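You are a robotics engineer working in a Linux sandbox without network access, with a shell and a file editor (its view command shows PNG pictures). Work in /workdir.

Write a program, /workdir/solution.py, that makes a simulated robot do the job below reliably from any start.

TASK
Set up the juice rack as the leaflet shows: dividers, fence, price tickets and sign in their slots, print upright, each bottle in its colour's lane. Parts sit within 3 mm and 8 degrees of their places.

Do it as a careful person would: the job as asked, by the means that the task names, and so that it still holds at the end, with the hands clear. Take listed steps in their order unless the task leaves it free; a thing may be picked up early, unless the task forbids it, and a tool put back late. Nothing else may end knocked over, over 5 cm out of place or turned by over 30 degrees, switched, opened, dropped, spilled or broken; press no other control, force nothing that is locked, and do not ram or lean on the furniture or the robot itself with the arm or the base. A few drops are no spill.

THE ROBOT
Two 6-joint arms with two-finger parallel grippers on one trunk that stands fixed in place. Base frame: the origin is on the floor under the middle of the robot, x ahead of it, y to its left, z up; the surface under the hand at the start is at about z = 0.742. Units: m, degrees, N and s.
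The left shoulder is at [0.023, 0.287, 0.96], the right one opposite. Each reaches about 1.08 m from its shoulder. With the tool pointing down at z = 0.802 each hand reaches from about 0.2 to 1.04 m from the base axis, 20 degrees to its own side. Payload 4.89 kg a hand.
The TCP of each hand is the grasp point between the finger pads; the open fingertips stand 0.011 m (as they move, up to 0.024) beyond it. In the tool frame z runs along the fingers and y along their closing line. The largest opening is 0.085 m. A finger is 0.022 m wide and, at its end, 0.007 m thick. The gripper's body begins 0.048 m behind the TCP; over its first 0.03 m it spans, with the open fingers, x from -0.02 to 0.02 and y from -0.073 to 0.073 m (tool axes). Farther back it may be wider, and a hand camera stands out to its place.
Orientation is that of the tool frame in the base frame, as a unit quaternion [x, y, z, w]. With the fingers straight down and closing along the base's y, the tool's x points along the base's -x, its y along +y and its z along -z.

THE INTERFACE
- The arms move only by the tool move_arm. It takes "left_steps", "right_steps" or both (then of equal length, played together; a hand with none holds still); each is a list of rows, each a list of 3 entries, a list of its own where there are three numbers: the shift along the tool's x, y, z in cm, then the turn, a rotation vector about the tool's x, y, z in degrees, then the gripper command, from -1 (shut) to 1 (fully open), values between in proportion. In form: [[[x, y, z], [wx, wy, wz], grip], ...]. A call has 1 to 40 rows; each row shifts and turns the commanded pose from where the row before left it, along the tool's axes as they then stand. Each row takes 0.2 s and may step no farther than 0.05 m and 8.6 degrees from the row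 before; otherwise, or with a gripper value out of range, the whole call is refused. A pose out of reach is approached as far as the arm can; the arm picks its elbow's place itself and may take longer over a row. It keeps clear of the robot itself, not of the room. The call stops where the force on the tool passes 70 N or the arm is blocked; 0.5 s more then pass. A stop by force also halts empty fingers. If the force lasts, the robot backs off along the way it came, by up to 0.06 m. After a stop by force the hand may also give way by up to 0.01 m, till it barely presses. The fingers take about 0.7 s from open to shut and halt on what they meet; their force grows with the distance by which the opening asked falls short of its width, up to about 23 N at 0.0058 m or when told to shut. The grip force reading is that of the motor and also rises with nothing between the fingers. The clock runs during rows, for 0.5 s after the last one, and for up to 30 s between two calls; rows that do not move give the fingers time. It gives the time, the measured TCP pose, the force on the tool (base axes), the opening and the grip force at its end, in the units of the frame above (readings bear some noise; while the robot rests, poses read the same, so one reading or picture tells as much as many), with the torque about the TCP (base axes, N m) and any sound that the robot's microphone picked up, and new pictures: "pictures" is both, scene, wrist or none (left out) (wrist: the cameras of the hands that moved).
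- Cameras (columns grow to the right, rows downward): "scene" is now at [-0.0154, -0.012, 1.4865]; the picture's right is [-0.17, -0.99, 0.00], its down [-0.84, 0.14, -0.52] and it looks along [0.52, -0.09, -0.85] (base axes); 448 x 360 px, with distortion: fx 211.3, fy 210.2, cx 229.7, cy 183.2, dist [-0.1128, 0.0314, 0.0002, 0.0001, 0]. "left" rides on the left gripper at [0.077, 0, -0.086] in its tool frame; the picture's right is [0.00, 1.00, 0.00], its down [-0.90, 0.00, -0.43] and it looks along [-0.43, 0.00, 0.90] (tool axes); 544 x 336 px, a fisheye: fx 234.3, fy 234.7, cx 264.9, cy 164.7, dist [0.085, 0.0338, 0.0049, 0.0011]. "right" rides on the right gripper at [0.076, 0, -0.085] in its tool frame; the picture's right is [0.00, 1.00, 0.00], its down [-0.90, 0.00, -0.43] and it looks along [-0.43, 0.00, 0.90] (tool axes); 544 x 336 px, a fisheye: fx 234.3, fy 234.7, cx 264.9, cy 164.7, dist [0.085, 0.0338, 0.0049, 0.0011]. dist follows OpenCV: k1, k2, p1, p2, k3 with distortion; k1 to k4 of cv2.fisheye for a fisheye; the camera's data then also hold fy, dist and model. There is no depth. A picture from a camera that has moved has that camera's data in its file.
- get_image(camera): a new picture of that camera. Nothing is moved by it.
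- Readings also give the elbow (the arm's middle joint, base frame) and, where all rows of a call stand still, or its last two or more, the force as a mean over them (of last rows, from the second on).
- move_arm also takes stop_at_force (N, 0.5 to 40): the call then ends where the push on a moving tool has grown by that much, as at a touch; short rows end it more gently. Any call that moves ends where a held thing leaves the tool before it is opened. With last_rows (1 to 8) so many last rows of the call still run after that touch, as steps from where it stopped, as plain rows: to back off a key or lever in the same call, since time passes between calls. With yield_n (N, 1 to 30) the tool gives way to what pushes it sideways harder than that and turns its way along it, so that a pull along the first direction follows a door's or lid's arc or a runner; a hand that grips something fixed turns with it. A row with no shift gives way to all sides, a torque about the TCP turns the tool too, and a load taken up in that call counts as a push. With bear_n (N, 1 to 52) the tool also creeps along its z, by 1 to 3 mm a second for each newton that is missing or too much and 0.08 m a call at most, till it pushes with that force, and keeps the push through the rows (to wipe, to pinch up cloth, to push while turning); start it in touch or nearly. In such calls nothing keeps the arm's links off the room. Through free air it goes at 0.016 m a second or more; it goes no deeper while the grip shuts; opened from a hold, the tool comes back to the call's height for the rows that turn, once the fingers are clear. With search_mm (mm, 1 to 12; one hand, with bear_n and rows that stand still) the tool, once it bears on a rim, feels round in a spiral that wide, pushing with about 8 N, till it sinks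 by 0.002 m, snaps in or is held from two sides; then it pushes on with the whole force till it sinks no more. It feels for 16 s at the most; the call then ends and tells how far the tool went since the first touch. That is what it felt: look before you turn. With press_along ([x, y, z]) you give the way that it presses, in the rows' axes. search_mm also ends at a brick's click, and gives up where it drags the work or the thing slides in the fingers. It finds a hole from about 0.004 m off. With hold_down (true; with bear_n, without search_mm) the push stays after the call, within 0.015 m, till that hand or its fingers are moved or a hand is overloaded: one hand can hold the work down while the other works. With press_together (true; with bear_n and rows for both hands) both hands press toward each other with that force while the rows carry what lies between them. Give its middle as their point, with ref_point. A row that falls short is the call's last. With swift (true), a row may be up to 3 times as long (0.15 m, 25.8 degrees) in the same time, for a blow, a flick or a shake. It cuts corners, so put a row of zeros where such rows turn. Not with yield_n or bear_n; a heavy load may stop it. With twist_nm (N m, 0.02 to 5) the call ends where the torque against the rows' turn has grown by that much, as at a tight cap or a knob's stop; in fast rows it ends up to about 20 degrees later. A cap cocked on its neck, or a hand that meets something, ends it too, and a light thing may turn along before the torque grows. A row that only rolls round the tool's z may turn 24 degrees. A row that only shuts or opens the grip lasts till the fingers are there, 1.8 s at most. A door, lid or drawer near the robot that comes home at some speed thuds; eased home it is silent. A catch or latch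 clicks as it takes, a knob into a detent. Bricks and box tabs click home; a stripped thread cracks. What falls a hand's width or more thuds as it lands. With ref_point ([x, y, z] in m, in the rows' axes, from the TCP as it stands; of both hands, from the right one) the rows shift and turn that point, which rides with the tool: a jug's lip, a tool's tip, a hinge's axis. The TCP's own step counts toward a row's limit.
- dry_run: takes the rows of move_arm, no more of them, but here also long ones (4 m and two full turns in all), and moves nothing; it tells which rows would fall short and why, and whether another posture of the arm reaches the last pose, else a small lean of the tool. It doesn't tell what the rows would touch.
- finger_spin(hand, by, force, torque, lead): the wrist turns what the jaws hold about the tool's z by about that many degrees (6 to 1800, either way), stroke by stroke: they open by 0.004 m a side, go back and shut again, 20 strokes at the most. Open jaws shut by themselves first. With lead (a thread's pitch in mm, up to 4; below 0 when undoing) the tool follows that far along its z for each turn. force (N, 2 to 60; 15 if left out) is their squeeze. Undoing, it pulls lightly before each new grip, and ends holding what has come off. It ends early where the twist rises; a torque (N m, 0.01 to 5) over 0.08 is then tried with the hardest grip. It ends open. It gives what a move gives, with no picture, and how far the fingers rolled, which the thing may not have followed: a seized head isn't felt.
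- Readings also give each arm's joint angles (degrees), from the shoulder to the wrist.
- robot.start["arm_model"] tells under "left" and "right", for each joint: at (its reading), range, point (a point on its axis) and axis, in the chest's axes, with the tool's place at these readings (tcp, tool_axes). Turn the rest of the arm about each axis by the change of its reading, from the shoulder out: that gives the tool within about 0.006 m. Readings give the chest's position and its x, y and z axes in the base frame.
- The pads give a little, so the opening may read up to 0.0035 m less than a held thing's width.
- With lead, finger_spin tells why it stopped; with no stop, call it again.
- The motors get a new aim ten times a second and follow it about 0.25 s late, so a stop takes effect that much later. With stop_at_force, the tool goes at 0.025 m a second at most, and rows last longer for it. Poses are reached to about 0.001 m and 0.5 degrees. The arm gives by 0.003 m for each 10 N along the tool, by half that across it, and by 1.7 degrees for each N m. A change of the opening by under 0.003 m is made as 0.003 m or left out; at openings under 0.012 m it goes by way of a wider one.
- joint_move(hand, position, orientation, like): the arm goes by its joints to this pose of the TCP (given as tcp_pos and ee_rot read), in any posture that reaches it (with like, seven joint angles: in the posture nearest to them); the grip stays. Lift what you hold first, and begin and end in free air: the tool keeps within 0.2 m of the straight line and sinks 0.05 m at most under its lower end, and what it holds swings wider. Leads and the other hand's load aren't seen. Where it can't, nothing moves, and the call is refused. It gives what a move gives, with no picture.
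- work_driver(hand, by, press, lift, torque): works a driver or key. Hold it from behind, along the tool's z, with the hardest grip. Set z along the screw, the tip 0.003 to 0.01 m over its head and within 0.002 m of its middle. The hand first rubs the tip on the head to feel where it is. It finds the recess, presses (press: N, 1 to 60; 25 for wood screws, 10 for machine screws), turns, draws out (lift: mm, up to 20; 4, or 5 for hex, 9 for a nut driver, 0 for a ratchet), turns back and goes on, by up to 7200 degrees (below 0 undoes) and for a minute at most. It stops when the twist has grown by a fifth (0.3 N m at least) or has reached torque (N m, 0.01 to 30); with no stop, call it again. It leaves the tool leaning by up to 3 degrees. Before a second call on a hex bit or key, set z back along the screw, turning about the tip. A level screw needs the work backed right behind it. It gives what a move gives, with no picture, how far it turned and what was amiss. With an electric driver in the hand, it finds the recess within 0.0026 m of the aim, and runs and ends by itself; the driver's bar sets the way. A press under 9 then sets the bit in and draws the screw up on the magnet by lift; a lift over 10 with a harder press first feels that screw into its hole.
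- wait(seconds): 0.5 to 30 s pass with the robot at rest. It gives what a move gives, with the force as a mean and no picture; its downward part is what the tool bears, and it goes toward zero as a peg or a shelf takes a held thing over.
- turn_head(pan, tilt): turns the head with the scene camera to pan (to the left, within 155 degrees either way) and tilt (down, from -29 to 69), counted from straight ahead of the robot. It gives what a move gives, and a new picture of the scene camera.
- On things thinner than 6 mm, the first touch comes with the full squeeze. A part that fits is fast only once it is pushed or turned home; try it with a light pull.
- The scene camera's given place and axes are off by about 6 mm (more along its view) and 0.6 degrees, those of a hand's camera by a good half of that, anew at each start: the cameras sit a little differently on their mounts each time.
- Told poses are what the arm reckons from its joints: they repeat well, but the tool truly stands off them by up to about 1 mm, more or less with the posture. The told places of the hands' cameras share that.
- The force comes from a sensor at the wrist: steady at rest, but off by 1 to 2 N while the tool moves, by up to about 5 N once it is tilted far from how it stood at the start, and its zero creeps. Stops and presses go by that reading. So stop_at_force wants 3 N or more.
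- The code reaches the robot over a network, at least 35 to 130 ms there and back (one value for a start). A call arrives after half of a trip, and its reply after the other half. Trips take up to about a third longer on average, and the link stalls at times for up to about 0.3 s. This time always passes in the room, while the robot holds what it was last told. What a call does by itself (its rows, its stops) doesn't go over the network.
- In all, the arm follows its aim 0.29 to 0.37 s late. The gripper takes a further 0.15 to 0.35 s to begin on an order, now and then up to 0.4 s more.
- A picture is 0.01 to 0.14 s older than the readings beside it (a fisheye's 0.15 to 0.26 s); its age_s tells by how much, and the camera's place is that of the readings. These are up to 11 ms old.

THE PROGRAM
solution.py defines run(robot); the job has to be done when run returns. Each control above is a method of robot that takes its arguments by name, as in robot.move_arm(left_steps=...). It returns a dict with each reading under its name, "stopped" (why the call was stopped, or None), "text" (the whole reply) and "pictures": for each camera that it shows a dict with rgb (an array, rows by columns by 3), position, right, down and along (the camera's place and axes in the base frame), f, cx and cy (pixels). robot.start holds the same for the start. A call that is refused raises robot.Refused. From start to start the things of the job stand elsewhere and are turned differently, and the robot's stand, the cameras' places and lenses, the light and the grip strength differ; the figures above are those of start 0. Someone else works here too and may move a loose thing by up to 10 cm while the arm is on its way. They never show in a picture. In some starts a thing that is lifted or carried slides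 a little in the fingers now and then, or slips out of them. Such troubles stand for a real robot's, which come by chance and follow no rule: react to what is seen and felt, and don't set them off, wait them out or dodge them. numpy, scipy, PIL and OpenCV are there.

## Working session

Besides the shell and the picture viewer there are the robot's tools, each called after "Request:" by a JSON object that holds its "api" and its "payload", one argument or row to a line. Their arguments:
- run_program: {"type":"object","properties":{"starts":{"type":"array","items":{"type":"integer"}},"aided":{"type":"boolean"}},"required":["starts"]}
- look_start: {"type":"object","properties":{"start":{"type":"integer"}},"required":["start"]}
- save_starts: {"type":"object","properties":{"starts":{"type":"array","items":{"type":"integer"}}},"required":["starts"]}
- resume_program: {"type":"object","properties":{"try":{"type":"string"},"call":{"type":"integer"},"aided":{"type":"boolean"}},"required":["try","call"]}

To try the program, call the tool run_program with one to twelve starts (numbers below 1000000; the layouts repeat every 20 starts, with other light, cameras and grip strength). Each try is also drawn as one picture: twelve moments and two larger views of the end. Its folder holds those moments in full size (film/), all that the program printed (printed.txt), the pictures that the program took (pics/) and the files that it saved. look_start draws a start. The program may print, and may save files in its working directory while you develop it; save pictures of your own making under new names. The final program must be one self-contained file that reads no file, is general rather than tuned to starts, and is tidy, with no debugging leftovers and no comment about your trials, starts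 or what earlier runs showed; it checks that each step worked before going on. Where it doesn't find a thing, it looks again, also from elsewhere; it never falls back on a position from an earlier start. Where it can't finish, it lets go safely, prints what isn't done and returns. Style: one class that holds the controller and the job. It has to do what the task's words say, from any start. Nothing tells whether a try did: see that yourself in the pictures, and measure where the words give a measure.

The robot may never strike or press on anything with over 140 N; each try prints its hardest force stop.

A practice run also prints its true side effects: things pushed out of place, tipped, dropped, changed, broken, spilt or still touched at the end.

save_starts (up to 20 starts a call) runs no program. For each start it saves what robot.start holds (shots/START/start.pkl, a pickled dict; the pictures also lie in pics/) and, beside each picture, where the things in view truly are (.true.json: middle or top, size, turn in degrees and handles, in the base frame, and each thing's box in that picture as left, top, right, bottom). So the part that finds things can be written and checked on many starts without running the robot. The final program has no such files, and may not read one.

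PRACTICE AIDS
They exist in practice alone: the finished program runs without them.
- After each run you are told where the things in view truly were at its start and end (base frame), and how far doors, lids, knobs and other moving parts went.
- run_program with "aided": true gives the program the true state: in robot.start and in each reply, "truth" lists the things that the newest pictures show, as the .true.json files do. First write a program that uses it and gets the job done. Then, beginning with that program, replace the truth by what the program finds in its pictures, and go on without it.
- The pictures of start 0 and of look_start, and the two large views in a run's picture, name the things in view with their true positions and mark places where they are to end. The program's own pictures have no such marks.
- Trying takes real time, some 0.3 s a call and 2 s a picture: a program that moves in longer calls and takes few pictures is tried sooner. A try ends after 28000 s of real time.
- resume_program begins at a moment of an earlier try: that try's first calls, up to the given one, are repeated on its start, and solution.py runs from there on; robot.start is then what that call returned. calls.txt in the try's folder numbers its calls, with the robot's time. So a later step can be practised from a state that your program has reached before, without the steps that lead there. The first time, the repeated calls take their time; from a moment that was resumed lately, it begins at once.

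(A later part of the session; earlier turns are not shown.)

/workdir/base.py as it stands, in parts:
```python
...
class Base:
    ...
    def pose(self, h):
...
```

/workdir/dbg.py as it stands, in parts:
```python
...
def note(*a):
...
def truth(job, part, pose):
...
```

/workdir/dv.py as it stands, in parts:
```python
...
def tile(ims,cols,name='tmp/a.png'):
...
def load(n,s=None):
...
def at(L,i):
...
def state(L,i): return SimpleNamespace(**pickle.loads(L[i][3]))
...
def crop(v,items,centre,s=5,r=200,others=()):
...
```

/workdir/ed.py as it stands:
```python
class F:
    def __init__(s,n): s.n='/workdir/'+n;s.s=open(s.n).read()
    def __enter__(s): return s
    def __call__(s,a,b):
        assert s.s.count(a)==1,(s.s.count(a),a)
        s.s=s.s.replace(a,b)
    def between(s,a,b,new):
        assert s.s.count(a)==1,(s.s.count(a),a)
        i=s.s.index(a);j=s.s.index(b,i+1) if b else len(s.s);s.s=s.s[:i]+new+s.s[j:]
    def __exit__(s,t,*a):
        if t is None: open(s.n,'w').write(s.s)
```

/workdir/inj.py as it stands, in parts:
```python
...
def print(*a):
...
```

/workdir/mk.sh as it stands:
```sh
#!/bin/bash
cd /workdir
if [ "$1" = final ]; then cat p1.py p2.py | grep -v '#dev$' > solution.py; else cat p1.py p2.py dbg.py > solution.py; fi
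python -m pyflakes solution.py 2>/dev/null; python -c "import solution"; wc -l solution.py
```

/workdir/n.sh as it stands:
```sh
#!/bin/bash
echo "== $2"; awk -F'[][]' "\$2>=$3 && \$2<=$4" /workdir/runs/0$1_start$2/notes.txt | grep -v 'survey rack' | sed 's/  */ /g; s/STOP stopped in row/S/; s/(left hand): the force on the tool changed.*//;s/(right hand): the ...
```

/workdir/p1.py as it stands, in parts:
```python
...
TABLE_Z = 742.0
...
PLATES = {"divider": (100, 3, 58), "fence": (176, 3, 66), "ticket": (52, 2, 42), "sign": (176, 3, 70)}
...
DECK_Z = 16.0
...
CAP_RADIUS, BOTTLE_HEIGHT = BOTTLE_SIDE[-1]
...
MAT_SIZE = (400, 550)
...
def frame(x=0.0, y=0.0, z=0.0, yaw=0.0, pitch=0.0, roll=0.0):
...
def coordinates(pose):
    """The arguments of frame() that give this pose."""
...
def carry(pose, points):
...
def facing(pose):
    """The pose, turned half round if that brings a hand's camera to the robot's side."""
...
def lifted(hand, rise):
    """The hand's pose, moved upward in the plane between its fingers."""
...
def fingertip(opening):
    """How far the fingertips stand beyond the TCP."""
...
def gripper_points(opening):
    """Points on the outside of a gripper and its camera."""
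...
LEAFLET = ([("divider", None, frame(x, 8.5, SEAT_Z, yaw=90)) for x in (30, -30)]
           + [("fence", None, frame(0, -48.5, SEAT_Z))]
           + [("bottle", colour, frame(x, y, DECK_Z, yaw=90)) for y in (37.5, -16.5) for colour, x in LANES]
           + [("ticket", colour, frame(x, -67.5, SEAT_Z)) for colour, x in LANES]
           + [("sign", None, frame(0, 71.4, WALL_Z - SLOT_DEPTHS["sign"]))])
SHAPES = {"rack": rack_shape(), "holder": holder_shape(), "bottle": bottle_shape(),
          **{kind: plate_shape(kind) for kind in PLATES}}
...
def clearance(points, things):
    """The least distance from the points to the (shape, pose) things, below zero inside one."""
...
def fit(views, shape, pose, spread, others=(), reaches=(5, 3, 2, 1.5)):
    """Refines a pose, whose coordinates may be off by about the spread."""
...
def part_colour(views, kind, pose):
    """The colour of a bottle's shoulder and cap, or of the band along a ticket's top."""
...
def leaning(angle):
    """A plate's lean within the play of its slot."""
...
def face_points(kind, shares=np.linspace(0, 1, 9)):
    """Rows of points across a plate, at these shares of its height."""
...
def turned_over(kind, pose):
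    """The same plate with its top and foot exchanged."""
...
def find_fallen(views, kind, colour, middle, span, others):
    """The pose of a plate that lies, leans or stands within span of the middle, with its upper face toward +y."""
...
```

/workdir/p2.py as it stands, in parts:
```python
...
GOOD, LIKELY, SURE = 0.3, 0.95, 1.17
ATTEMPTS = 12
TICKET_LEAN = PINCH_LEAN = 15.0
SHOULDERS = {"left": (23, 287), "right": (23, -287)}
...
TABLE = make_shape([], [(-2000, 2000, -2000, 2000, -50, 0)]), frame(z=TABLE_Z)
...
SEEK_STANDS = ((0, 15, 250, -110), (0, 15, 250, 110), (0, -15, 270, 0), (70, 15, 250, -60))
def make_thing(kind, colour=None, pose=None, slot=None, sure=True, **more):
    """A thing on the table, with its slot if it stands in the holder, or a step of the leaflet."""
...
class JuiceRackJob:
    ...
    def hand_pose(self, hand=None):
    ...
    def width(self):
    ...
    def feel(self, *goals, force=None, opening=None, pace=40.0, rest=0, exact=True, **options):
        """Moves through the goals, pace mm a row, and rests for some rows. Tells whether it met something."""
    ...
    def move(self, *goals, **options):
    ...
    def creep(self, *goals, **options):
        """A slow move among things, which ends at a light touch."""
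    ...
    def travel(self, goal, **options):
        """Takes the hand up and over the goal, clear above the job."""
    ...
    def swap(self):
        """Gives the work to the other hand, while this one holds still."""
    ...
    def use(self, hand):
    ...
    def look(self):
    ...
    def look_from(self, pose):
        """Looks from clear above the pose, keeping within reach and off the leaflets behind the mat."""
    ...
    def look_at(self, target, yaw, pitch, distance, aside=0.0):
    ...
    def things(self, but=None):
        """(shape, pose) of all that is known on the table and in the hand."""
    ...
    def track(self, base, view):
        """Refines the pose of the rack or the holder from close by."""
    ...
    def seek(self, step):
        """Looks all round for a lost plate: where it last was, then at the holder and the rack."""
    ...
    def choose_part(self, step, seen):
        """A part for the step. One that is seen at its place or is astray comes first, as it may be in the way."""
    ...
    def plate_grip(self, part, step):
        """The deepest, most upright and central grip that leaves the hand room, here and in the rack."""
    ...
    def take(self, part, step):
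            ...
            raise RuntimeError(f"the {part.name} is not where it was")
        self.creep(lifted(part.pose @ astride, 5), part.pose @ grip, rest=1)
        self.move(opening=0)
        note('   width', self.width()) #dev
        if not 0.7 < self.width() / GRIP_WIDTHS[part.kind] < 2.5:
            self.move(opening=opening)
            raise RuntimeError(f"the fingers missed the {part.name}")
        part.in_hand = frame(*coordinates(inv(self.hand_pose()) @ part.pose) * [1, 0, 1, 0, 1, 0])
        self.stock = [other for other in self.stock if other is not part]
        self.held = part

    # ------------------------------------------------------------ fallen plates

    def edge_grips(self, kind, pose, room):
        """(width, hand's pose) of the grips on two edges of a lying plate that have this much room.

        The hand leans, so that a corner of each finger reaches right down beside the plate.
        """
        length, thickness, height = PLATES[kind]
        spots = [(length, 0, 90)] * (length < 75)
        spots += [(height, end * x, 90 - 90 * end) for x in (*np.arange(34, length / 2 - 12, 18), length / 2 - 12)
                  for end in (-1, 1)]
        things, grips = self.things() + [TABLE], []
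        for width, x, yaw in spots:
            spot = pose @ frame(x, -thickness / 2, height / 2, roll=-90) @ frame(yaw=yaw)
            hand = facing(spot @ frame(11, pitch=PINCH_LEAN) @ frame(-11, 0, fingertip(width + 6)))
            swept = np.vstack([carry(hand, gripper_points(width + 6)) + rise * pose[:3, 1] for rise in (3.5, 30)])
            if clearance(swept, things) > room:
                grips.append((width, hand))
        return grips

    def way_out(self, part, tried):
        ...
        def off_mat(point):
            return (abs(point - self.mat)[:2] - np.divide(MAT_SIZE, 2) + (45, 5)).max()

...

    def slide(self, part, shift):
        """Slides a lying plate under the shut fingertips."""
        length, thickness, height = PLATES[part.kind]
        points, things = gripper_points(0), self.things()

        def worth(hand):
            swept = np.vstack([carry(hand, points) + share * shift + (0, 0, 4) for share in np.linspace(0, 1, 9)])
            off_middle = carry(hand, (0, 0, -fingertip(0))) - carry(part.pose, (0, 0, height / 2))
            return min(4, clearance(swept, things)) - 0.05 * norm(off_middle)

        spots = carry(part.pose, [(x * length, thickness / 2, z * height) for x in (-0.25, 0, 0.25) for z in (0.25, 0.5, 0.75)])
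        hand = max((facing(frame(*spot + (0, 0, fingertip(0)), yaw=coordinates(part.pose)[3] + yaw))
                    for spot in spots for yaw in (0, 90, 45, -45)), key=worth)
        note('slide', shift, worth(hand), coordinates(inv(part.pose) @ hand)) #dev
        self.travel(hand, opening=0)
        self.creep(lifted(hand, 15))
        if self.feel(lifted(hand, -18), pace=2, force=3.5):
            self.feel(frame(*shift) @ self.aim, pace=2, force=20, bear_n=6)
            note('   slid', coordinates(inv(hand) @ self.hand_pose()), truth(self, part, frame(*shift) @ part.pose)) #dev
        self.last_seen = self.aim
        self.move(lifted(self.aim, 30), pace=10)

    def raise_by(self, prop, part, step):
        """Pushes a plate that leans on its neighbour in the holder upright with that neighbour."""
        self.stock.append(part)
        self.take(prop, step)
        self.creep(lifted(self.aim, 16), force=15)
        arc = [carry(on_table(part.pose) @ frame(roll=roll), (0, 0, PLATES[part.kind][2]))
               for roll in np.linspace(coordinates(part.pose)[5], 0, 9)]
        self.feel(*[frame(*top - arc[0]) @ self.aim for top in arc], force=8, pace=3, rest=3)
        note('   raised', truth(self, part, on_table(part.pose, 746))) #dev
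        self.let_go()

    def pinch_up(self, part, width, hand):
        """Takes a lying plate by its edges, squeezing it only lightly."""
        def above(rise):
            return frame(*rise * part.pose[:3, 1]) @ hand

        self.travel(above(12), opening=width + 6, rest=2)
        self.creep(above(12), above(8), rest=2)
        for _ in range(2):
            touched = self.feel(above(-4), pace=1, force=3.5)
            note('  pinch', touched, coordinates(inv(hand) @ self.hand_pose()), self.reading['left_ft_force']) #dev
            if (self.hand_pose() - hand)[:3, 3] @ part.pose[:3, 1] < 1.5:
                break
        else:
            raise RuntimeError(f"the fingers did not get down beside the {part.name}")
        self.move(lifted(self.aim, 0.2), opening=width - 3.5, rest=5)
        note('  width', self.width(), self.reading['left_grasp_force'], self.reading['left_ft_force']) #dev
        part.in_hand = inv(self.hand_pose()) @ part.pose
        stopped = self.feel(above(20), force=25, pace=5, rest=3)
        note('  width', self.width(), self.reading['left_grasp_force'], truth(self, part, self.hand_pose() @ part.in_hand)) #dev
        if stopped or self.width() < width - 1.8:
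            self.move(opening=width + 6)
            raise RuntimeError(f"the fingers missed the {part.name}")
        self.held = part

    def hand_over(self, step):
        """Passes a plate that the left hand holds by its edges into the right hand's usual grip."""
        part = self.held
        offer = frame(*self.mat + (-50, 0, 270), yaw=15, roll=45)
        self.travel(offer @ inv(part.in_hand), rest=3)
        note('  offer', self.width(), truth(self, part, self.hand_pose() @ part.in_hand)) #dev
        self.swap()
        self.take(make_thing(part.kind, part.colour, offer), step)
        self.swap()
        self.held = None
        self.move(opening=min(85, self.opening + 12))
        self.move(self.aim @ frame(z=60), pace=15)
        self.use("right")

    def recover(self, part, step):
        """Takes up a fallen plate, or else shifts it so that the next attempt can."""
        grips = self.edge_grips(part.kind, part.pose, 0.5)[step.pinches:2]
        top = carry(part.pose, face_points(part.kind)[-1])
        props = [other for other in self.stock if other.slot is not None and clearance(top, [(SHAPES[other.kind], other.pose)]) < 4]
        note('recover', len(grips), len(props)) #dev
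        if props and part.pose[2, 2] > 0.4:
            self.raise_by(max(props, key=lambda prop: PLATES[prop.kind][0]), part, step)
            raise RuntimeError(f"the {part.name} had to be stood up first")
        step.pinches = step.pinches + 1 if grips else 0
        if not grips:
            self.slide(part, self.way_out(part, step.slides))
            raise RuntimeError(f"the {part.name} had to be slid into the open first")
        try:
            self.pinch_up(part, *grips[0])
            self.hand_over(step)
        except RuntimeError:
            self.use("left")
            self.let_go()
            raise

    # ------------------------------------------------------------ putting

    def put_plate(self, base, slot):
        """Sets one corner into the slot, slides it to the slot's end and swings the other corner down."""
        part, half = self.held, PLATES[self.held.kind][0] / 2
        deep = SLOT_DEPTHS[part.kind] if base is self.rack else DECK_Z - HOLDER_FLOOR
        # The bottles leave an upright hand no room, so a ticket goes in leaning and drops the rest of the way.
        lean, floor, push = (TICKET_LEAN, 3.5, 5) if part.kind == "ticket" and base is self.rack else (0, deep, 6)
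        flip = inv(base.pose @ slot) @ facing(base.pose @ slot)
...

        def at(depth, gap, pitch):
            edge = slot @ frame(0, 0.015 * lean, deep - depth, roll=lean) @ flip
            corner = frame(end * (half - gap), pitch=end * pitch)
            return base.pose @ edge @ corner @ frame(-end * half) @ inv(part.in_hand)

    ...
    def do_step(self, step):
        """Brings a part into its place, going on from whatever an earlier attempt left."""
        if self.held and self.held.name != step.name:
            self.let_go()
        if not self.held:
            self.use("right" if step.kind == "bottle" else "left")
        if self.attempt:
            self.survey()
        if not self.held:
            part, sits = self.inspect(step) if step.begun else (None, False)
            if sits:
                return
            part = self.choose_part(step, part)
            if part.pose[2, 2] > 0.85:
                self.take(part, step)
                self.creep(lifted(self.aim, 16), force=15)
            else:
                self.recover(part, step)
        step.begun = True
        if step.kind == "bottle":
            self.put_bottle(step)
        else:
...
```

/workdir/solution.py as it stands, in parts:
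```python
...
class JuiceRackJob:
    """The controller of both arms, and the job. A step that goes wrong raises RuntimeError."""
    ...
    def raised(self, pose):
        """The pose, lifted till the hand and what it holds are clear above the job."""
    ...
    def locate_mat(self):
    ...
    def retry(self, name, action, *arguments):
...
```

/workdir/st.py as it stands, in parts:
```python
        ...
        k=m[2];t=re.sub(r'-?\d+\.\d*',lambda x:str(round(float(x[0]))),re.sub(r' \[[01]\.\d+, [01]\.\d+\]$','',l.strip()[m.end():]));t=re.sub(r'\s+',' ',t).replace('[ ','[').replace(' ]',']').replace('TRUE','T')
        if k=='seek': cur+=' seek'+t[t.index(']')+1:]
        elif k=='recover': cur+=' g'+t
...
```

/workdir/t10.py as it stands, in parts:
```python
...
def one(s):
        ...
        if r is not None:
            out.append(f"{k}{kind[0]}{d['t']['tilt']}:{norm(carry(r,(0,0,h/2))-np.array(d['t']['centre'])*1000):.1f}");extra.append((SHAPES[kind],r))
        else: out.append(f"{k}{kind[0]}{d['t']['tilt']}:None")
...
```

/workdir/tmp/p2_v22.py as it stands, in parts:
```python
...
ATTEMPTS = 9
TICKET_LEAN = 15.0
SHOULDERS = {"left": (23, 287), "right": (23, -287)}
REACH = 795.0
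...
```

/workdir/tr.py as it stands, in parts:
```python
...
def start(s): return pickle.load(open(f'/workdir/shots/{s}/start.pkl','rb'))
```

```bash
cd /workdir && ./n.sh 26 49 140 200 | grep -v 'ticket\|holder \[\|track\|sign'; ./n.sh 26 49 374 472 | grep -v 'holder \[\|track\|sign\|ticket \[';  ./n.sh 26 43 128 168 | grep -v 'ticket\|holder \[\|track\|sign'; ./n.sh 26 51 410 436 | grep -v 'holder \[\|track'
```

```text
== 49
[143] fence [ 0.16 0.06 9.99 -0.06 0.01 -0.4 ] 0.61 0.61 None
[147] check [-7.71 0.03 5.5 0. 3.57 -0.22] 0.33 0.06 False None TRUE [-182.3 79.2 -1. ] 5 [0.746, 0.812]
[147] fence grip 6.0 [-0. -0.44 68.23 -0. 0. 0.4 ] 24.96
[149] fence seen [-0.16 0.42 0. -0.19 0. 0.38] 0.51 0.01 None
[150] PRINT fence: the hand met something on its way
[157] fence [ 0.09 0.06 9.99 -0.04 -0. -0.5 ] 0.66 0.56 None
[161] check [-3.46 0.01 5.43 0.01 3.58 -0.28] 0.33 0.05 False None TRUE [-182.2 79.2 -1. ] 5 [0.746, 0.812]
[161] fence grip 6.0 [ 0. -0.54 68.23 0. 0. 0.5 ] 24.96
[163] fence seen [-0.35 0.45 0. -0.39 0. 0.63] 0.5 0.02 None
[164] PRINT fence: the hand met something on its way
[171] fence [ 0.33 -0.25 9.99 -0.02 -0. 4.77] 0.68 0.5 None
[175] check [-1.65 -0.1 4.95 -0.08 3.21 -3.46] 0.28 0.05 False None TRUE [-182.1 79.1 -1. ] 5 [0.746, 0.812]
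[175] fence grip 6.0 [ 0. 5.17 68.02 0. 0. -4.77] 25.9
[177] fence seen [ 1.1 0.11 -0. 0.12 0. -0.32] 0.56 0.01 None
[179] width 3.2
[184] above None [ 4.65 26.63] [-0.4, -0.2, -0.3] TRUE [-3.6 -0. 22. ] 4 [0.764, 0.841]
[185] floor None [ 4.43 10.13] [-0.6, -0.5, 0.7] TRUE [-3.6 -0. 6. ] 4 [0.747, 0.824]
[186] end True [-0.65 10.13] [-0.3, 0.8, -1.0] TRUE [ 1.4 -0.3 6. ] 4 [0.747, 0.824]
[187] down True [3.36 5.63] [0.2, 3.7, 0.8] TRUE [-0.6 -0.2 1. ] 1 [0.747, 0.815]
[194] check [ 0.55 -0.77 0.01 -0.02 0. -0.43] 0.97 0.91 True None TRUE [-0.3 -0.4 0. ] 0 [0.747, 0.813]
[197] green bottle seen [-0.32 -0.18 -0. -0. 0. 0. ] 0.76 0.61 green
[199] width 28.4
== 49
[378] above None [ 5.57 19.44] [-0.2, -0.5, -0.1] TRUE [-2.9 -5.7 27. ] 15 [0.773, 0.817]
[379] floor None [5.22 3.54] [0.1, -0.4, 0.0] TRUE [-2.9 -4.7 11. ] 16 [0.757, 0.801]
[380] end True [-2.49 5.14] [-0.1, -0.5, 0.1] TRUE [ 5.1 -5.2 13. ] 16 [0.758, 0.803]
[381] down True [0.76 3.14] [-0.1, -0.6, 0.0] TRUE [ 4.2 -4.2 11. ] 15 [0.758, 0.799]
[388] check [ 2.82 0.12 5.15 -0.86 -12.12 3.06] 0.89 0.85 False yellow TRUE [-1.4 -0.3 6. ] 14 [0.747, 0.8]
[388] PRINT yellow ticket: it is not seen sitting in its place
[399] check [ 3.25 0.09 5.25 -0.85 -12.1 3.04] 0.64 0.5 False yellow TRUE [-3.2 0.5 6. ] 14 [0.747, 0.8]
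[407] seek [ 370.8 -129.4 758. ]
[415] seek [419.39 67.01 758. ]
[423] seek [ 450.11 -123.3 758. ]
[423] yellow ticket grip -8.04 [ 0. -8. 51.54 0. 0. 9.96] 3.79
[425] yellow ticket seen [-1.25 0.21 -0. 0.04 0. 0.13] 0.8 0.27 None
[427] width 2.4
[432] above None [ 3.64 20.28] [0.5, -0.8, 0.6] TRUE [-1.9 -5. 30. ] 15 [0.777, 0.819]
[433] floor None [3.69 1.58] [0.3, -0.3, 1.7] TRUE [-2. -6. 11.] 15 [0.758, 0.8]
[434] end True [-1.32 1.48] [0.7, 0.7, 0.8] TRUE [ 3. -6.3 11. ] 15 [0.758, 0.8]
[435] down True [2.06 0.18] [0.7, 0.7, 1.1] TRUE [ 1.1 -5.2 10. ] 15 [0.756, 0.799]
[442] check [ 2.82 -0.01 5.14 -0.07 -12.16 -0.3 ] 0.78 0.67 False yellow TRUE [-3.3 -0.2 6. ] 14 [0.747, 0.8]
[442] PRINT yellow ticket: it is not seen sitting in its place
[452] check [ 8.13 -0.02 5.61 -0.09 -12.14 -0.11] 0.88 0.79 False yellow TRUE [ 2.5 -0.2 6. ] 14 [0.747, 0.8]
[452] yellow ticket grip -7.09 [-12. -10.49 51.03 0. 0. 13.11] 5.94
[454] yellow ticket seen [ 0.11 -0.3 -0. -0.15 0. -0.01] 0.76 0.38 yellow
[456] width 2.4
[461] above None [ 2.12 20.66] [1.1, 0.1, 1.1] TRUE [-0.7 -5.6 30. ] 16 [0.775, 0.821]
[462] floor None [ 4.19 -1.34] [1.6, -0.1, 1.3] TRUE [ 1.3 -5.7 8. ] 17 [0.753, 0.799]
[463] end True [-1.25 0.16] [1.8, -0.4, 1.7] TRUE [-3.7 -5.4 9. ] 17 [0.754, 0.8]
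[464] down True [ 2.32 -3.14] [2.4, -0.4, 1.3] TRUE [-1.6 -4.6 6. ] 16 [0.752, 0.795]
[471] check [-0.11 1.19 0.08 -0.02 0. 5.77] 0.88 0.87 True yellow TRUE [-1.5 -0.4 0. ] 5 [0.747, 0.789]
[471] pink ticket grip 6.0 [ 0. 2.78 52.15 0. 0. -3.44] 11.63
== 43
[130] above None [ 5.04 26.98] [0.5, -0.1, -0.2] TRUE [-4.7 0. 31. ] 4 [0.772, 0.851]
[131] floor None [3.36 1.38] [0.6, -0.1, -0.4] TRUE [-2.8 0.5 6. ] 4 [0.747, 0.825]
[132] end True [2.68 1.48] [1.1, 0.0, -0.2] TRUE [-2.5 -0.4 6. ] 4 [0.747, 0.825]
[133] down True [5.79 1.08] [0.8, -0.2, -0.1] TRUE [-3.7 0.3 6. ] 4 [0.747, 0.824]
[140] check [-6.07 -0.01 5.14 -0.08 3.56 -0.43] 0.97 0.83 False None TRUE [-3.7 0.6 6. ] 4 [0.747, 0.824]
[140] PRINT fence: it is not seen sitting in its place
[149] fence [-1.93 -0.01 10.03 -0.03 -0. 1.96] 0.57 0.18 None
[153] check [-6.02 -0.02 5.3 0.01 3.63 -0.25] 0.97 0.77 False None TRUE [-3. 2. 6.] 4 [0.747, 0.824]
[153] fence grip 6.0 [-0. -0.28 68.24 0. 0. 0.25] 14.26
[155] fence seen [-0.03 0.09 -0. 0.02 0. -0.2 ] 0.94 0.06 None
[157] width 2.8
[162] above None [ 4.36 27. ] [0.9, -0.3, -0.6] TRUE [-0.9 0.3 33. ] 4 [0.774, 0.851]
[163] floor None [ 4.46 -0.2 ] [0.6, -0.1, -0.3] TRUE [-1.2 1.3 5. ] 4 [0.747, 0.824]
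[164] end True [ 0.34 -0.1 ] [0.4, -2.3, -0.9] TRUE [2. 1.1 6. ] 4 [0.747, 0.824]
[165] down True [ 4.44 -5.6 ] [1.6, -0.7, -0.2] TRUE [1. 0.8 0. ] 0 [0.747, 0.813]
== 51
[412] above None [ 2.49 29.81] [0.0, -0.1, 0.8] TRUE [-1.1 -0.1 38. ] 5 [0.884, 0.969]
[413] floor None [ 3.24 -1.19] [0.1, 0.0, 1.5] TRUE [-2.1 -0. 7. ] 5 [0.853, 0.937]
[414] end True [-2.48 -0.69] [0.0, -0.1, 1.2] TRUE [3. 0.4 7. ] 5 [0.853, 0.938]
[415] down True [ 2.8 -7.79] [0.2, 0.0, 1.2] TRUE [1. 0.6 0. ] 0 [0.853, 0.924]
[422] check [ 1.21 -0.04 7.08 -0.03 0.11 3.93] 0.65 0.61 False None TRUE [-0.6 -0.4 0. ] 0 [0.853, 0.923]
[422] PRINT sign: it is not seen sitting in its place
[431] sign [-1.38 0.74 12.91 0.02 -0.02 -2.59] 0.43 0.21 None
[435] check [-0.69 0.64 0.02 0.03 0. 0.39] 0.98 0.92 True None TRUE [0.3 0. 0. ] 0 [0.853, 0.923]
```

```bash
cd /workdir && cat > t15.py <<'E'
import glob,re,sys,numpy as np
from collections import defaultdict
D=defaultdict(list)
for f in sorted(sum((glob.glob(f'runs/0{n}*/notes.txt') for n in sys.argv[1:]),[])):
    k=None;z={}
    for l in open(f):
        m=re.match(r'\[\d+\] (?:\w+ )?(\w+) seen',l)
        if m: k=m[1];z={}
        m=re.match(r'\[(\d+)\] +(floor|end|down) \w+ \[(.*?)\]',l)
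        if m and k!='bottle': z[m[2]]=np.array(m[3].split(),float)
        if 'PRINT' in l: z={}
        m=re.match(r'\[(\d+)\] +check \[.*?\] (\S+) (\S+) (\w+)',l)
        if m and 'down' in z: D[k,m[4]=='True' and float(m[2])+float(m[3])>1.17].append((z['floor'][1]-z['down'][1],z['end'][1]-z['down'][1],z['end'][0],z['floor'][1]));z={}
for k,v in sorted(D.items()):
    v=np.array(v).round(1);print(k,len(v))
    if k[1]: print('  sunk',np.sort(v[:,0]).tolist());print('  end',np.percentile(v[:,2],[0,5,50,95,100]))
    else: print('  ',v.tolist())
E
python t15.py 16 17 22 26; python - <<'E'
import os;os.chdir('/workdir')
from dv import *
L=load(26,49);st=state(L,144);f=[p for p in st.stock if p.kind=='fence'][0];ims=[]
for i in (141,143,149):
    v=at(L,i)[0];ims.append(crop(v,[(SHAPES['fence'],f.pose)],carry(f.pose,(0,0,40)),3,330))
tile(ims,3)
E
```

```text
('divider', False) 2
   [[3.4, 4.7, -0.6, 9.4], [4.2, 4.7, -0.1, 9.4]]
('divider', True) 45
  sunk [1.9, 3.6, 3.6, 4.2, 4.4, 4.4, 4.5, 4.5, 4.5, 4.6, 4.6, 4.7, 4.8, 4.9, 4.9, 4.9, 4.9, 4.9, 5.0, 5.0, 5.0, 5.0, 5.0, 5.0, 5.0, 5.1, 5.1, 5.1, 5.1, 5.2, 5.2, 5.2, 5.2, 5.2, 5.2, 5.3, 5.3, 5.3, 5.4, 5.4, 5.4, 5.5, 5.5, 5.5, 5.8]
  end [-1.8  -0.46  1.5   2.56  3.  ]
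('fence', False) 2
   [[0.4, 0.5, 1.3, -0.3], [0.3, 0.4, 2.7, 1.4]]
('fence', True) 18
  sunk [4.5, 4.5, 5.2, 5.3, 5.3, 5.3, 5.3, 5.4, 5.4, 5.4, 5.4, 5.5, 5.5, 5.5, 5.6, 5.6, 5.6, 5.7]
  end [-1.8  -0.78  0.1   0.86  1.2 ]
('sign', False) 1
   [[6.6, 7.1, -2.5, -1.2]]
('sign', True) 12
  sunk [5.6, 5.6, 6.1, 6.2, 6.3, 6.3, 6.4, 6.4, 6.4, 6.6, 6.6, 6.7]
  end [-0.5   -0.335  0.3    2.93   4.8  ]
('ticket', False) 8
   [[-0.3, 0.7, -1.2, 1.3], [2.1, 2.3, -0.9, 9.0], [1.0, 0.9, -1.2, 11.5], [0.3, 0.5, -0.7, 2.2], [-0.5, 1.3, -3.2, 4.2], [1.1, 1.5, -1.1, 9.1], [0.4, 2.0, -2.5, 3.5], [1.4, 1.3, -1.3, 1.6]]
('ticket', True) 44
  sunk [-0.6, -0.4, 0.0, 0.3, 0.4, 0.4, 0.6, 0.7, 1.0, 1.7, 1.8, 1.8, 2.0, 2.4, 2.7, 3.1, 3.1, 3.3, 3.3, 3.3, 3.3, 3.4, 3.4, 3.4, 3.4, 3.5, 3.5, 3.5, 3.6, 3.6, 3.6, 3.6, 3.6, 3.6, 3.7, 3.7, 3.8, 3.8, 3.8, 3.8, 3.9, 4.2, 4.2, 5.2]
  end [-1.8   -1.285 -0.5    0.585  1.9  ]
```

View /workdir/tmp/a.png

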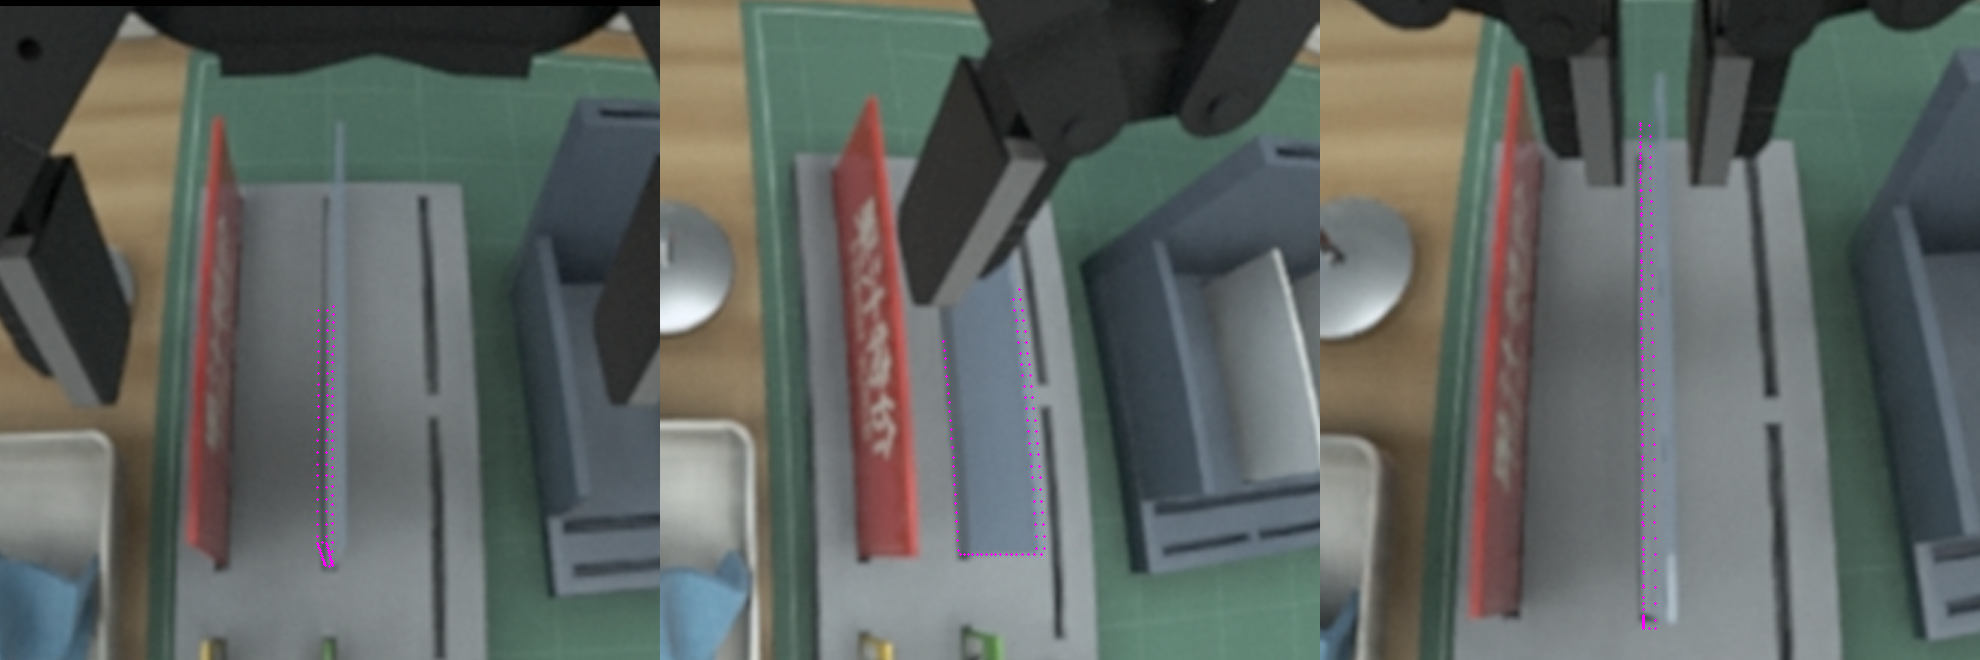

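```bash
cd /workdir && python - <<'E'
from ed import F
with F('p1.py') as r:
    r('''HUES = {"pink": (345, 28, 0.15), "yellow": (51, 13, 0.45), "green": (98, 26, 0.35)}''','''HUES = {"pink": (347, 29, 0.15), "yellow": (49, 17, 0.45), "green": (96, 28, 0.35)}''')
    r('95.5, 90.2, 77.1, 65.5, -44.2, 57.0','95.5, 90.3, 77.1, 65.5, -44.2, 57.5')
    r.between('''    seated = best([frame(y=y)''','''    half, depth = PLATES''','''    seated = best([frame(y=y) for y in (-0.7, 0.7)], (0, -2.5, 2.5, -5, 5), (0.7, 0.5, 0.1, 0.3, 0, 2))
''')
    r('''    return askew if askew.merit > seated.merit else seated''','''    return askew if askew.merit > seated.merit + 0.03 else seated''')
    r('''    """The pose of a plate that lies, leans or stands within span of the middle, with its upper face toward +y."""''',
      '''    """Score and pose of a plate that lies, leans or stands within span of the middle, upper face toward +y."""''')
    r('best, best_score = None, 1.85','best, best_score = None, 0')
    r('''in_view > 0.25 and carry(result.pose, outline)[:, 2].min() > TABLE_Z - 4
                and clearance(carry(result.pose, face_points(kind)[4, 3:-3]), others) > -1.2''','''in_view > 0.25 and carry(result.pose, outline)[:, 2].min() > TABLE_Z - 3
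                and clearance(carry(result.pose, face_points(kind)[4, 3:-3]) + (0, 0, 3), others) > -0.9''')
    r('''    if best is None:
        return None
    flats''','''    if best is None:
        return 0, None
    flats''')
    r('''    return max(best, turned_over(kind, best), key=lambda pose: (''','''    return best_score, max(best, turned_over(kind, best), key=lambda pose: (''')
with F('p2.py') as r:
    r('(1, 1, 0.1, 0.5, 0, 0), self.things(base)','(1, 1, 1, 0.5, 0, 0), self.things(base)')
    r('''        views = [self.look_from(facing(pose) @ frame(x, y, 200, pitch=15)) for x, y in ((-20, -10), (20, 130))]''',
      '''        stands = (20, -130), (4 * self.attempt - 20, -10), (20, 130)
        views = [self.look_from(facing(pose) @ frame(x, y, 200, pitch=15)) for x, y in stands]''')
    r('''-450, 290)), opening=85)''','''-450, 290)), opening=85, exact=False)''')
    r('''        if result.merit < LIKELY or part_colour(views, step.kind, result.pose) != step.colour:
''','''        colour = part_colour(views, step.kind, result.pose)
        if result.merit < LIKELY or (colour != step.colour and (colour or result.merit < 1.4)):
''')
    r.between('''    def seek(self''','''    def choose_part(''','''    def seek(self, step):
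        """Looks all round for a lost plate: where it last was, at the holder and the rack, then all over the mat."""
        middles = [pose[:3, 3] for pose in (self.last_seen, self.holder.pose, self.rack.pose) if pose is not None]
        middles += [self.mat + (x, y, 0) for y in (0, 190, -190) for x in (-110, 130)]
        best = 0, None
        for count, (x, y, _) in enumerate(middles):
            middle = x, y, TABLE_Z + DECK_Z
            views = [self.look_at(middle, yaw - 5 * self.attempt, *stand) for yaw, *stand in SEEK_STANDS]
            found = find_fallen(views, step.kind, step.colour, middle, 120, self.things())
            note('seek', np.array(middle), f'<{found[0] * 100:.0f}>', *([coordinates(found[1]), truth(self, step, found[1])] if found[0] > 1.85 else [])) #dev
            best = max(best, found, key=lambda pair: pair[0])
            if best[0] > (2.15 if count < 2 else 1.9):
                self.last_seen = best[1] @ frame(z=PLATES[step.kind][2] / 2)
                return [make_thing(step.kind, step.colour, best[1])]
        return []

''')
    r('''        result = fit([view], shape, part.pose, spread, self.things(part), (3, 2, 1.5))
''','''        result = max((fit([view], shape, part.pose @ leaning(lean), spread, self.things(part), (3, 2, 1.5))
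                      for lean in leans), key=lambda result: result.share)
''')
    r('''grip, spread, opening = frame(z=BOTTLE_HEIGHT + 8), (3, 3, 0.1, 0, 0, 0), 44''','''grip, spread, leans, opening = frame(z=BOTTLE_HEIGHT + 8), (3, 3, 0.1, 0, 0, 0), [0], 44''')
    r('''grip, spread, opening = self.plate_grip(part, step), (1, 0.7, 0.1, 0.5, 0, 1), 12''','''grip, spread, leans, opening = self.plate_grip(part, step), (1, 0.7, 0.1, 0.5, 0, 1), [0], 12''')
E
grep -n "leans" p2.py
```

```text
316:            grip, spread, leans, opening = frame(z=BOTTLE_HEIGHT + 8), (3, 3, 0.1, 0, 0, 0), [0], 44
319:            grip, spread, leans, opening = self.plate_grip(part, step), (1, 0.7, 0.1, 0.5, 0, 1), [0], 12
331:                      for lean in leans), key=lambda result: result.share)
352:        The hand leans, so that a corner of each finger reaches right down beside the plate.
415:        """Pushes a plate that leans on its neighbour in the holder upright with that neighbour."""
```

```bash
cd /workdir && python - <<'E'
from ed import F
with F('p2.py') as r:
    r('''        result = max((fit([view], shape, part.pose @ leaning(lean), spread, self.things(part), (3, 2, 1.5))
                      for lean in leans), key=lambda result: result.share)
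''','''        result = fit([view], shape, part.pose, spread, self.things(part), (3, 2, 1.5))
''')
    r('''grip, spread, leans, opening = frame(z=BOTTLE_HEIGHT + 8), (3, 3, 0.1, 0, 0, 0), [0], 44''','''grip, spread, opening = frame(z=BOTTLE_HEIGHT + 8), (3, 3, 0.1, 0, 0, 0), 44''')
    r('''grip, spread, leans, opening = self.plate_grip(part, step), (1, 0.7, 0.1, 0.5, 0, 1), [0], 12''','''grip, spread, opening = self.plate_grip(part, step), (1, 0.7, 0.1, 0.5, 0, 1), 12''')
    r('TICKET_LEAN = PINCH_LEAN = 15.0','TICKET_LEAN = 15.0\nPINCH_LEAN = 13.0')
    r('''        spots += [(height, end * x, 90 - 90 * end) for x in (*np.arange(34, length / 2 - 12, 18), length / 2 - 12)
                  for end in (-1, 1)]
''','''        offsets = sorted({min(x, length / 2 - 12) for x in (32, 48)})
        spots += [(height, end * x, 90 - 90 * end) for x in offsets for end in (-1, 1)]
''')
    r('opening=width - 3.5, rest=5','opening=width - 4, rest=5')
    r('self.width() < width - 1.8','self.width() < width - 2')
    r('''            return (abs(point - self.mat)[:2] - np.divide(MAT_SIZE, 2) + (45, 5)).max()''',
      '''            return (abs(point - self.mat - (60, 0, 0))[:2] - (215, 270)).max()''')
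    r.s=r.s.replace('off_mat','out_of_bounds')
    r.between('''    def slide(self''','''    def raise_by(''','''    def slide(self, part, shift):
        """Slides a lying plate under the shut fingertips, or pushes a slanting one along by its end."""
        length, thickness, height = PLATES[part.kind]
        points, things = gripper_points(0), self.things() + [TABLE]
        along = shift @ part.pose[:3, 0] / norm(shift)
        by_end = part.pose[2, 1] < 0.985 and abs(along) > 0.8
        if by_end:
            offsets, rise, yaws = [-np.sign(along) * (length / 2 + 14)], -8, [0]
            shift = shift * (1 + 4 / norm(shift))
        else:
            offsets, rise, yaws = [-length / 4, 0, length / 4], thickness / 2, [0, 90, 45, -45]

        def worth(hand):
            swept = np.vstack([carry(hand, points) + share * shift + (0, 0, 4) for share in np.linspace(0, 1, 9)])
            x, _, z = carry(inv(part.pose) @ hand, (0, 0, -fingertip(0)))
            return min(4, clearance(swept, things)) - 0.05 * np.hypot(x, z - height / 2)

        spots = carry(part.pose, [(x, 0, z * height) for x in offsets for z in (0.25, 0.4, 0.5, 0.6, 0.75)])
        hand = max((facing(frame(*spot + (0, 0, rise + fingertip(0)), yaw=coordinates(part.pose)[3] + yaw))
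                    for spot in spots for yaw in yaws), key=worth)
        note('slide', shift, by_end, worth(hand), (inv(part.pose) @ hand)[:3, 3]) #dev
        self.travel(hand, opening=0)
        self.creep(lifted(hand, 15))
        touched = self.feel(lifted(hand, 3 if by_end else -18), pace=2, force=3.5)
        if by_end:
            self.feel(lifted(self.aim, 1), lifted(frame(*shift) @ self.aim, 1), pace=2, force=6)
        elif touched:
            self.feel(frame(*shift) @ self.aim, pace=2, force=20, bear_n=6)
        note('   slid', coordinates(inv(hand) @ self.hand_pose()), truth(self, part, frame(*shift) @ part.pose)) #dev
        self.last_seen = frame(*shift) @ self.last_seen
        self.move(lifted(self.aim, 30), pace=10)

''')
    r('''        self.held = part

    def hand_over''','''        part.pinched, self.held = True, part

    def hand_over''')
    r('''        self.stock = [other for other in self.stock if other is not part]
        self.held = part
''','''        self.stock = [other for other in self.stock if other is not part]
        part.pinched, self.held = False, part
''')
    r.between('''        offer = frame(*self.mat + (-50''','''    def recover(''','''        offer = frame(self.mat[0] - 50, -20, TABLE_Z + 270, yaw=18, roll=45)
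        self.travel(offer @ inv(part.in_hand), rest=3)
        note('  offer', self.width(), truth(self, part, self.hand_pose() @ part.in_hand)) #dev
        self.swap()
        self.take(make_thing(part.kind, part.colour, offer), step)
        self.swap()
        self.held = None
        self.move(opening=min(85, self.opening + 14))
        self.move(self.aim @ frame(z=60), pace=15, exact=False)
        self.use("right")

''')
    r.between('''        try:
            self.pinch_up''','''    # ------------------------------------------------------------ putting''','''        self.pinch_up(part, *grips[0])
        self.hand_over(step)

''')
    r('''        if self.held and self.held.name != step.name:
''','''        other_hand, _, _, other_held = self.idle
        if other_held:
            self.use(other_hand)
        if self.held and (self.held.pinched or self.held.name != step.name):
''')
    r.between('''        def at(depth, gap, pitch):''','''        self.held = None
        self.move(opening=7, rest=2)''','''        def at(depth, gap, pitch, aside=0.0):
            edge = slot @ frame(0, aside - 0.01 * lean, deep - 2, roll=lean) @ frame(z=2 - depth) @ flip
            corner = frame(end * (half - gap), pitch=end * pitch)
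            return base.pose @ edge @ corner @ frame(-end * half) @ inv(part.in_hand)

        def reached():
            """The gap and the depth that the hand has come to."""
            axes = (base.pose @ slot @ frame(roll=lean) @ flip)[:3, :3]
            x, _, z = (self.hand_pose() - at(0, 0, tilt))[:3, 3] @ axes
            return -end * x, -z

        def rep(tag, t=None): #dev
            note('     ', tag, t, np.array(reached()) * (1, -1) + (0, floor), self.reading[f'{self.hand}_ft_force'], truth(self, part, base.pose @ slot @ flip), aside) #dev
        self.travel(at(0, 4, tilt), rest=3)
        self.track(base, self.look())
        for again, aside in enumerate((0, 0.7, -0.7, 1.4, -1.4, 0)):
            if again:
                self.creep(lifted(self.aim, deep), force=15)
            self.creep(at(-16, 4, tilt, aside), rest=3)
            self.track(base, self.look())
            rep('above') #dev
            self.feel(at(-14, 4, tilt, aside), at(floor + 14, 4, tilt, aside), pace=1.8, force=push)
            rep('floor') #dev
            depth = reached()[1]
            felt_end = self.feel(*[at(depth - 0.3, gap, tilt, aside) for gap in (3.5, -8)], pace=0.8, force=3.5)
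            rep('end', felt_end) #dev
            if felt_end:
                gap = reached()[0] - floor * np.radians(tilt)
                self.feel(at(depth - 0.3 * floor, gap - 0.6, 0, aside), at(depth + 5, gap - 0.2, 0, aside),
                          pace=1.2, force=push)
                rep('down', True) #dev
                if reached()[1] - depth > 0.3 * floor + 0.7:
                    break
        if not felt_end:
            raise RuntimeError("the slot's end was not felt")
''')
with F('st.py') as r:
    r("if k=='seek': cur+=' seek'+t[t.index(']')+1:]","if k=='seek': cur+=t[t.index(']')+1:]")
E
./mk.sh; sed -i 's/r=find_fallen(\(.*\))$/sc,r=find_fallen(\1)/; s/:{norm(carry/:<{sc:.2f}>{norm(carry/' t10.py; OMP_NUM_THREADS=1 timeout 570 python t10.py
```

```text
1233 solution.py
0d56:<2.41>1.1 1d56:<2.41>0.8 2t87:<2.68>1.2 3t15:<1.95>3.6 4s78:<2.70>1.1
19d110:<2.52>1.3 20d90:<2.75>0.6 21f5:<1.60>70.1 22t0:<2.74>1.1 23t90:<2.42>0.7 24t90:<2.90>0.9 25s90:<2.79>2.5
26d90:<3.25>0.6 27d90:<2.92>0.8 28f91:<1.80>2.0 29t17:<1.33>24.9 30t117:<2.68>0.8
31d9:<1.86>103.9 32d0:<2.21>0.7 33f47:<2.06>0.9 34t90:<2.28>0.4 35t90:<2.77>1.2 36t0:<2.55>1.3
5d56:<2.33>1.3 6d88:<2.54>2.0 7f88:<2.46>2.1 8t90:<2.37>2.1 9t88:<3.21>1.4 10t90:<3.23>1.5 11s14:<2.09>78.0
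12d90:<2.95>1.1 13d7:<2.68>119.2 14f7:<1.80>62.7 15t81:<3.05>1.2 16t0:<1.74>4.6 17t90:<2.77>0.7 18s0:<2.49>1.3
```

```bash
cd /workdir && sed -i 's/(0, 0, 3), others) > -0.9/(0, 0, 3), others) > 0/' p1.py && ./mk.sh && cat >> solution.py <<'E'
def _script(self):
    rng = np.random.default_rng(int(np.asarray(self.robot.start['pictures']['scene']['rgb']).sum()))
    self.locate_mat(); self.use('right'); self.retry('survey', self.survey)
    steps = [make_thing(kind, colour, place=place) for kind, colour, place in LEAFLET[3:6]]
    mix = lambda a, b, u: frame(*coordinates(a) * (1 - u) + coordinates(b) * u)
    for step, mode in zip(rng.permutation(steps), ('transit', 'transit', 'lift')):
        try:
            part = [p for p in self.stock if p.name == step.name][rng.integers(2)]
            self.take(part, step); self.creep(lifted(self.aim, 16), force=15)
            goal = self.raised(facing(self.rack.pose @ step.place) @ inv(part.in_hand)); top = self.raised(self.aim); u = rng.uniform(.05, .75)
            if mode == 'lift': self.feel(mix(self.aim, top, .3 + u * .8), pace=25); nxt = top
            else: self.feel(top, mix(top, goal, u), pace=25); nxt = goal
            self.held = None; self.feel(nxt, opening=self.width() + 5, pace=15, rest=5); at = self.aim
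            mid = (at[:3, 3] + part.pose[:3, 3]) / 2; mid[2] = 758
            for yaw, *stand in SEEK_STANDS: self.look_at(mid, yaw, *stand)
            self.move()
            note('DROP', step.colour, mode, u, mid, [(t['name'][0], t['centre'], t['tilt']) for t in self.reading['truth'] if 'juice bottle' in t['name'] and (t['tilt'] > 2 or abs(t['centre'][2] - .803) > .0015)])
        except Exception as e: note('ERR', e); self.held = None
JuiceRackJob.run = _script
E
python -c "import solution"
```

```text
1233 solution.py
```

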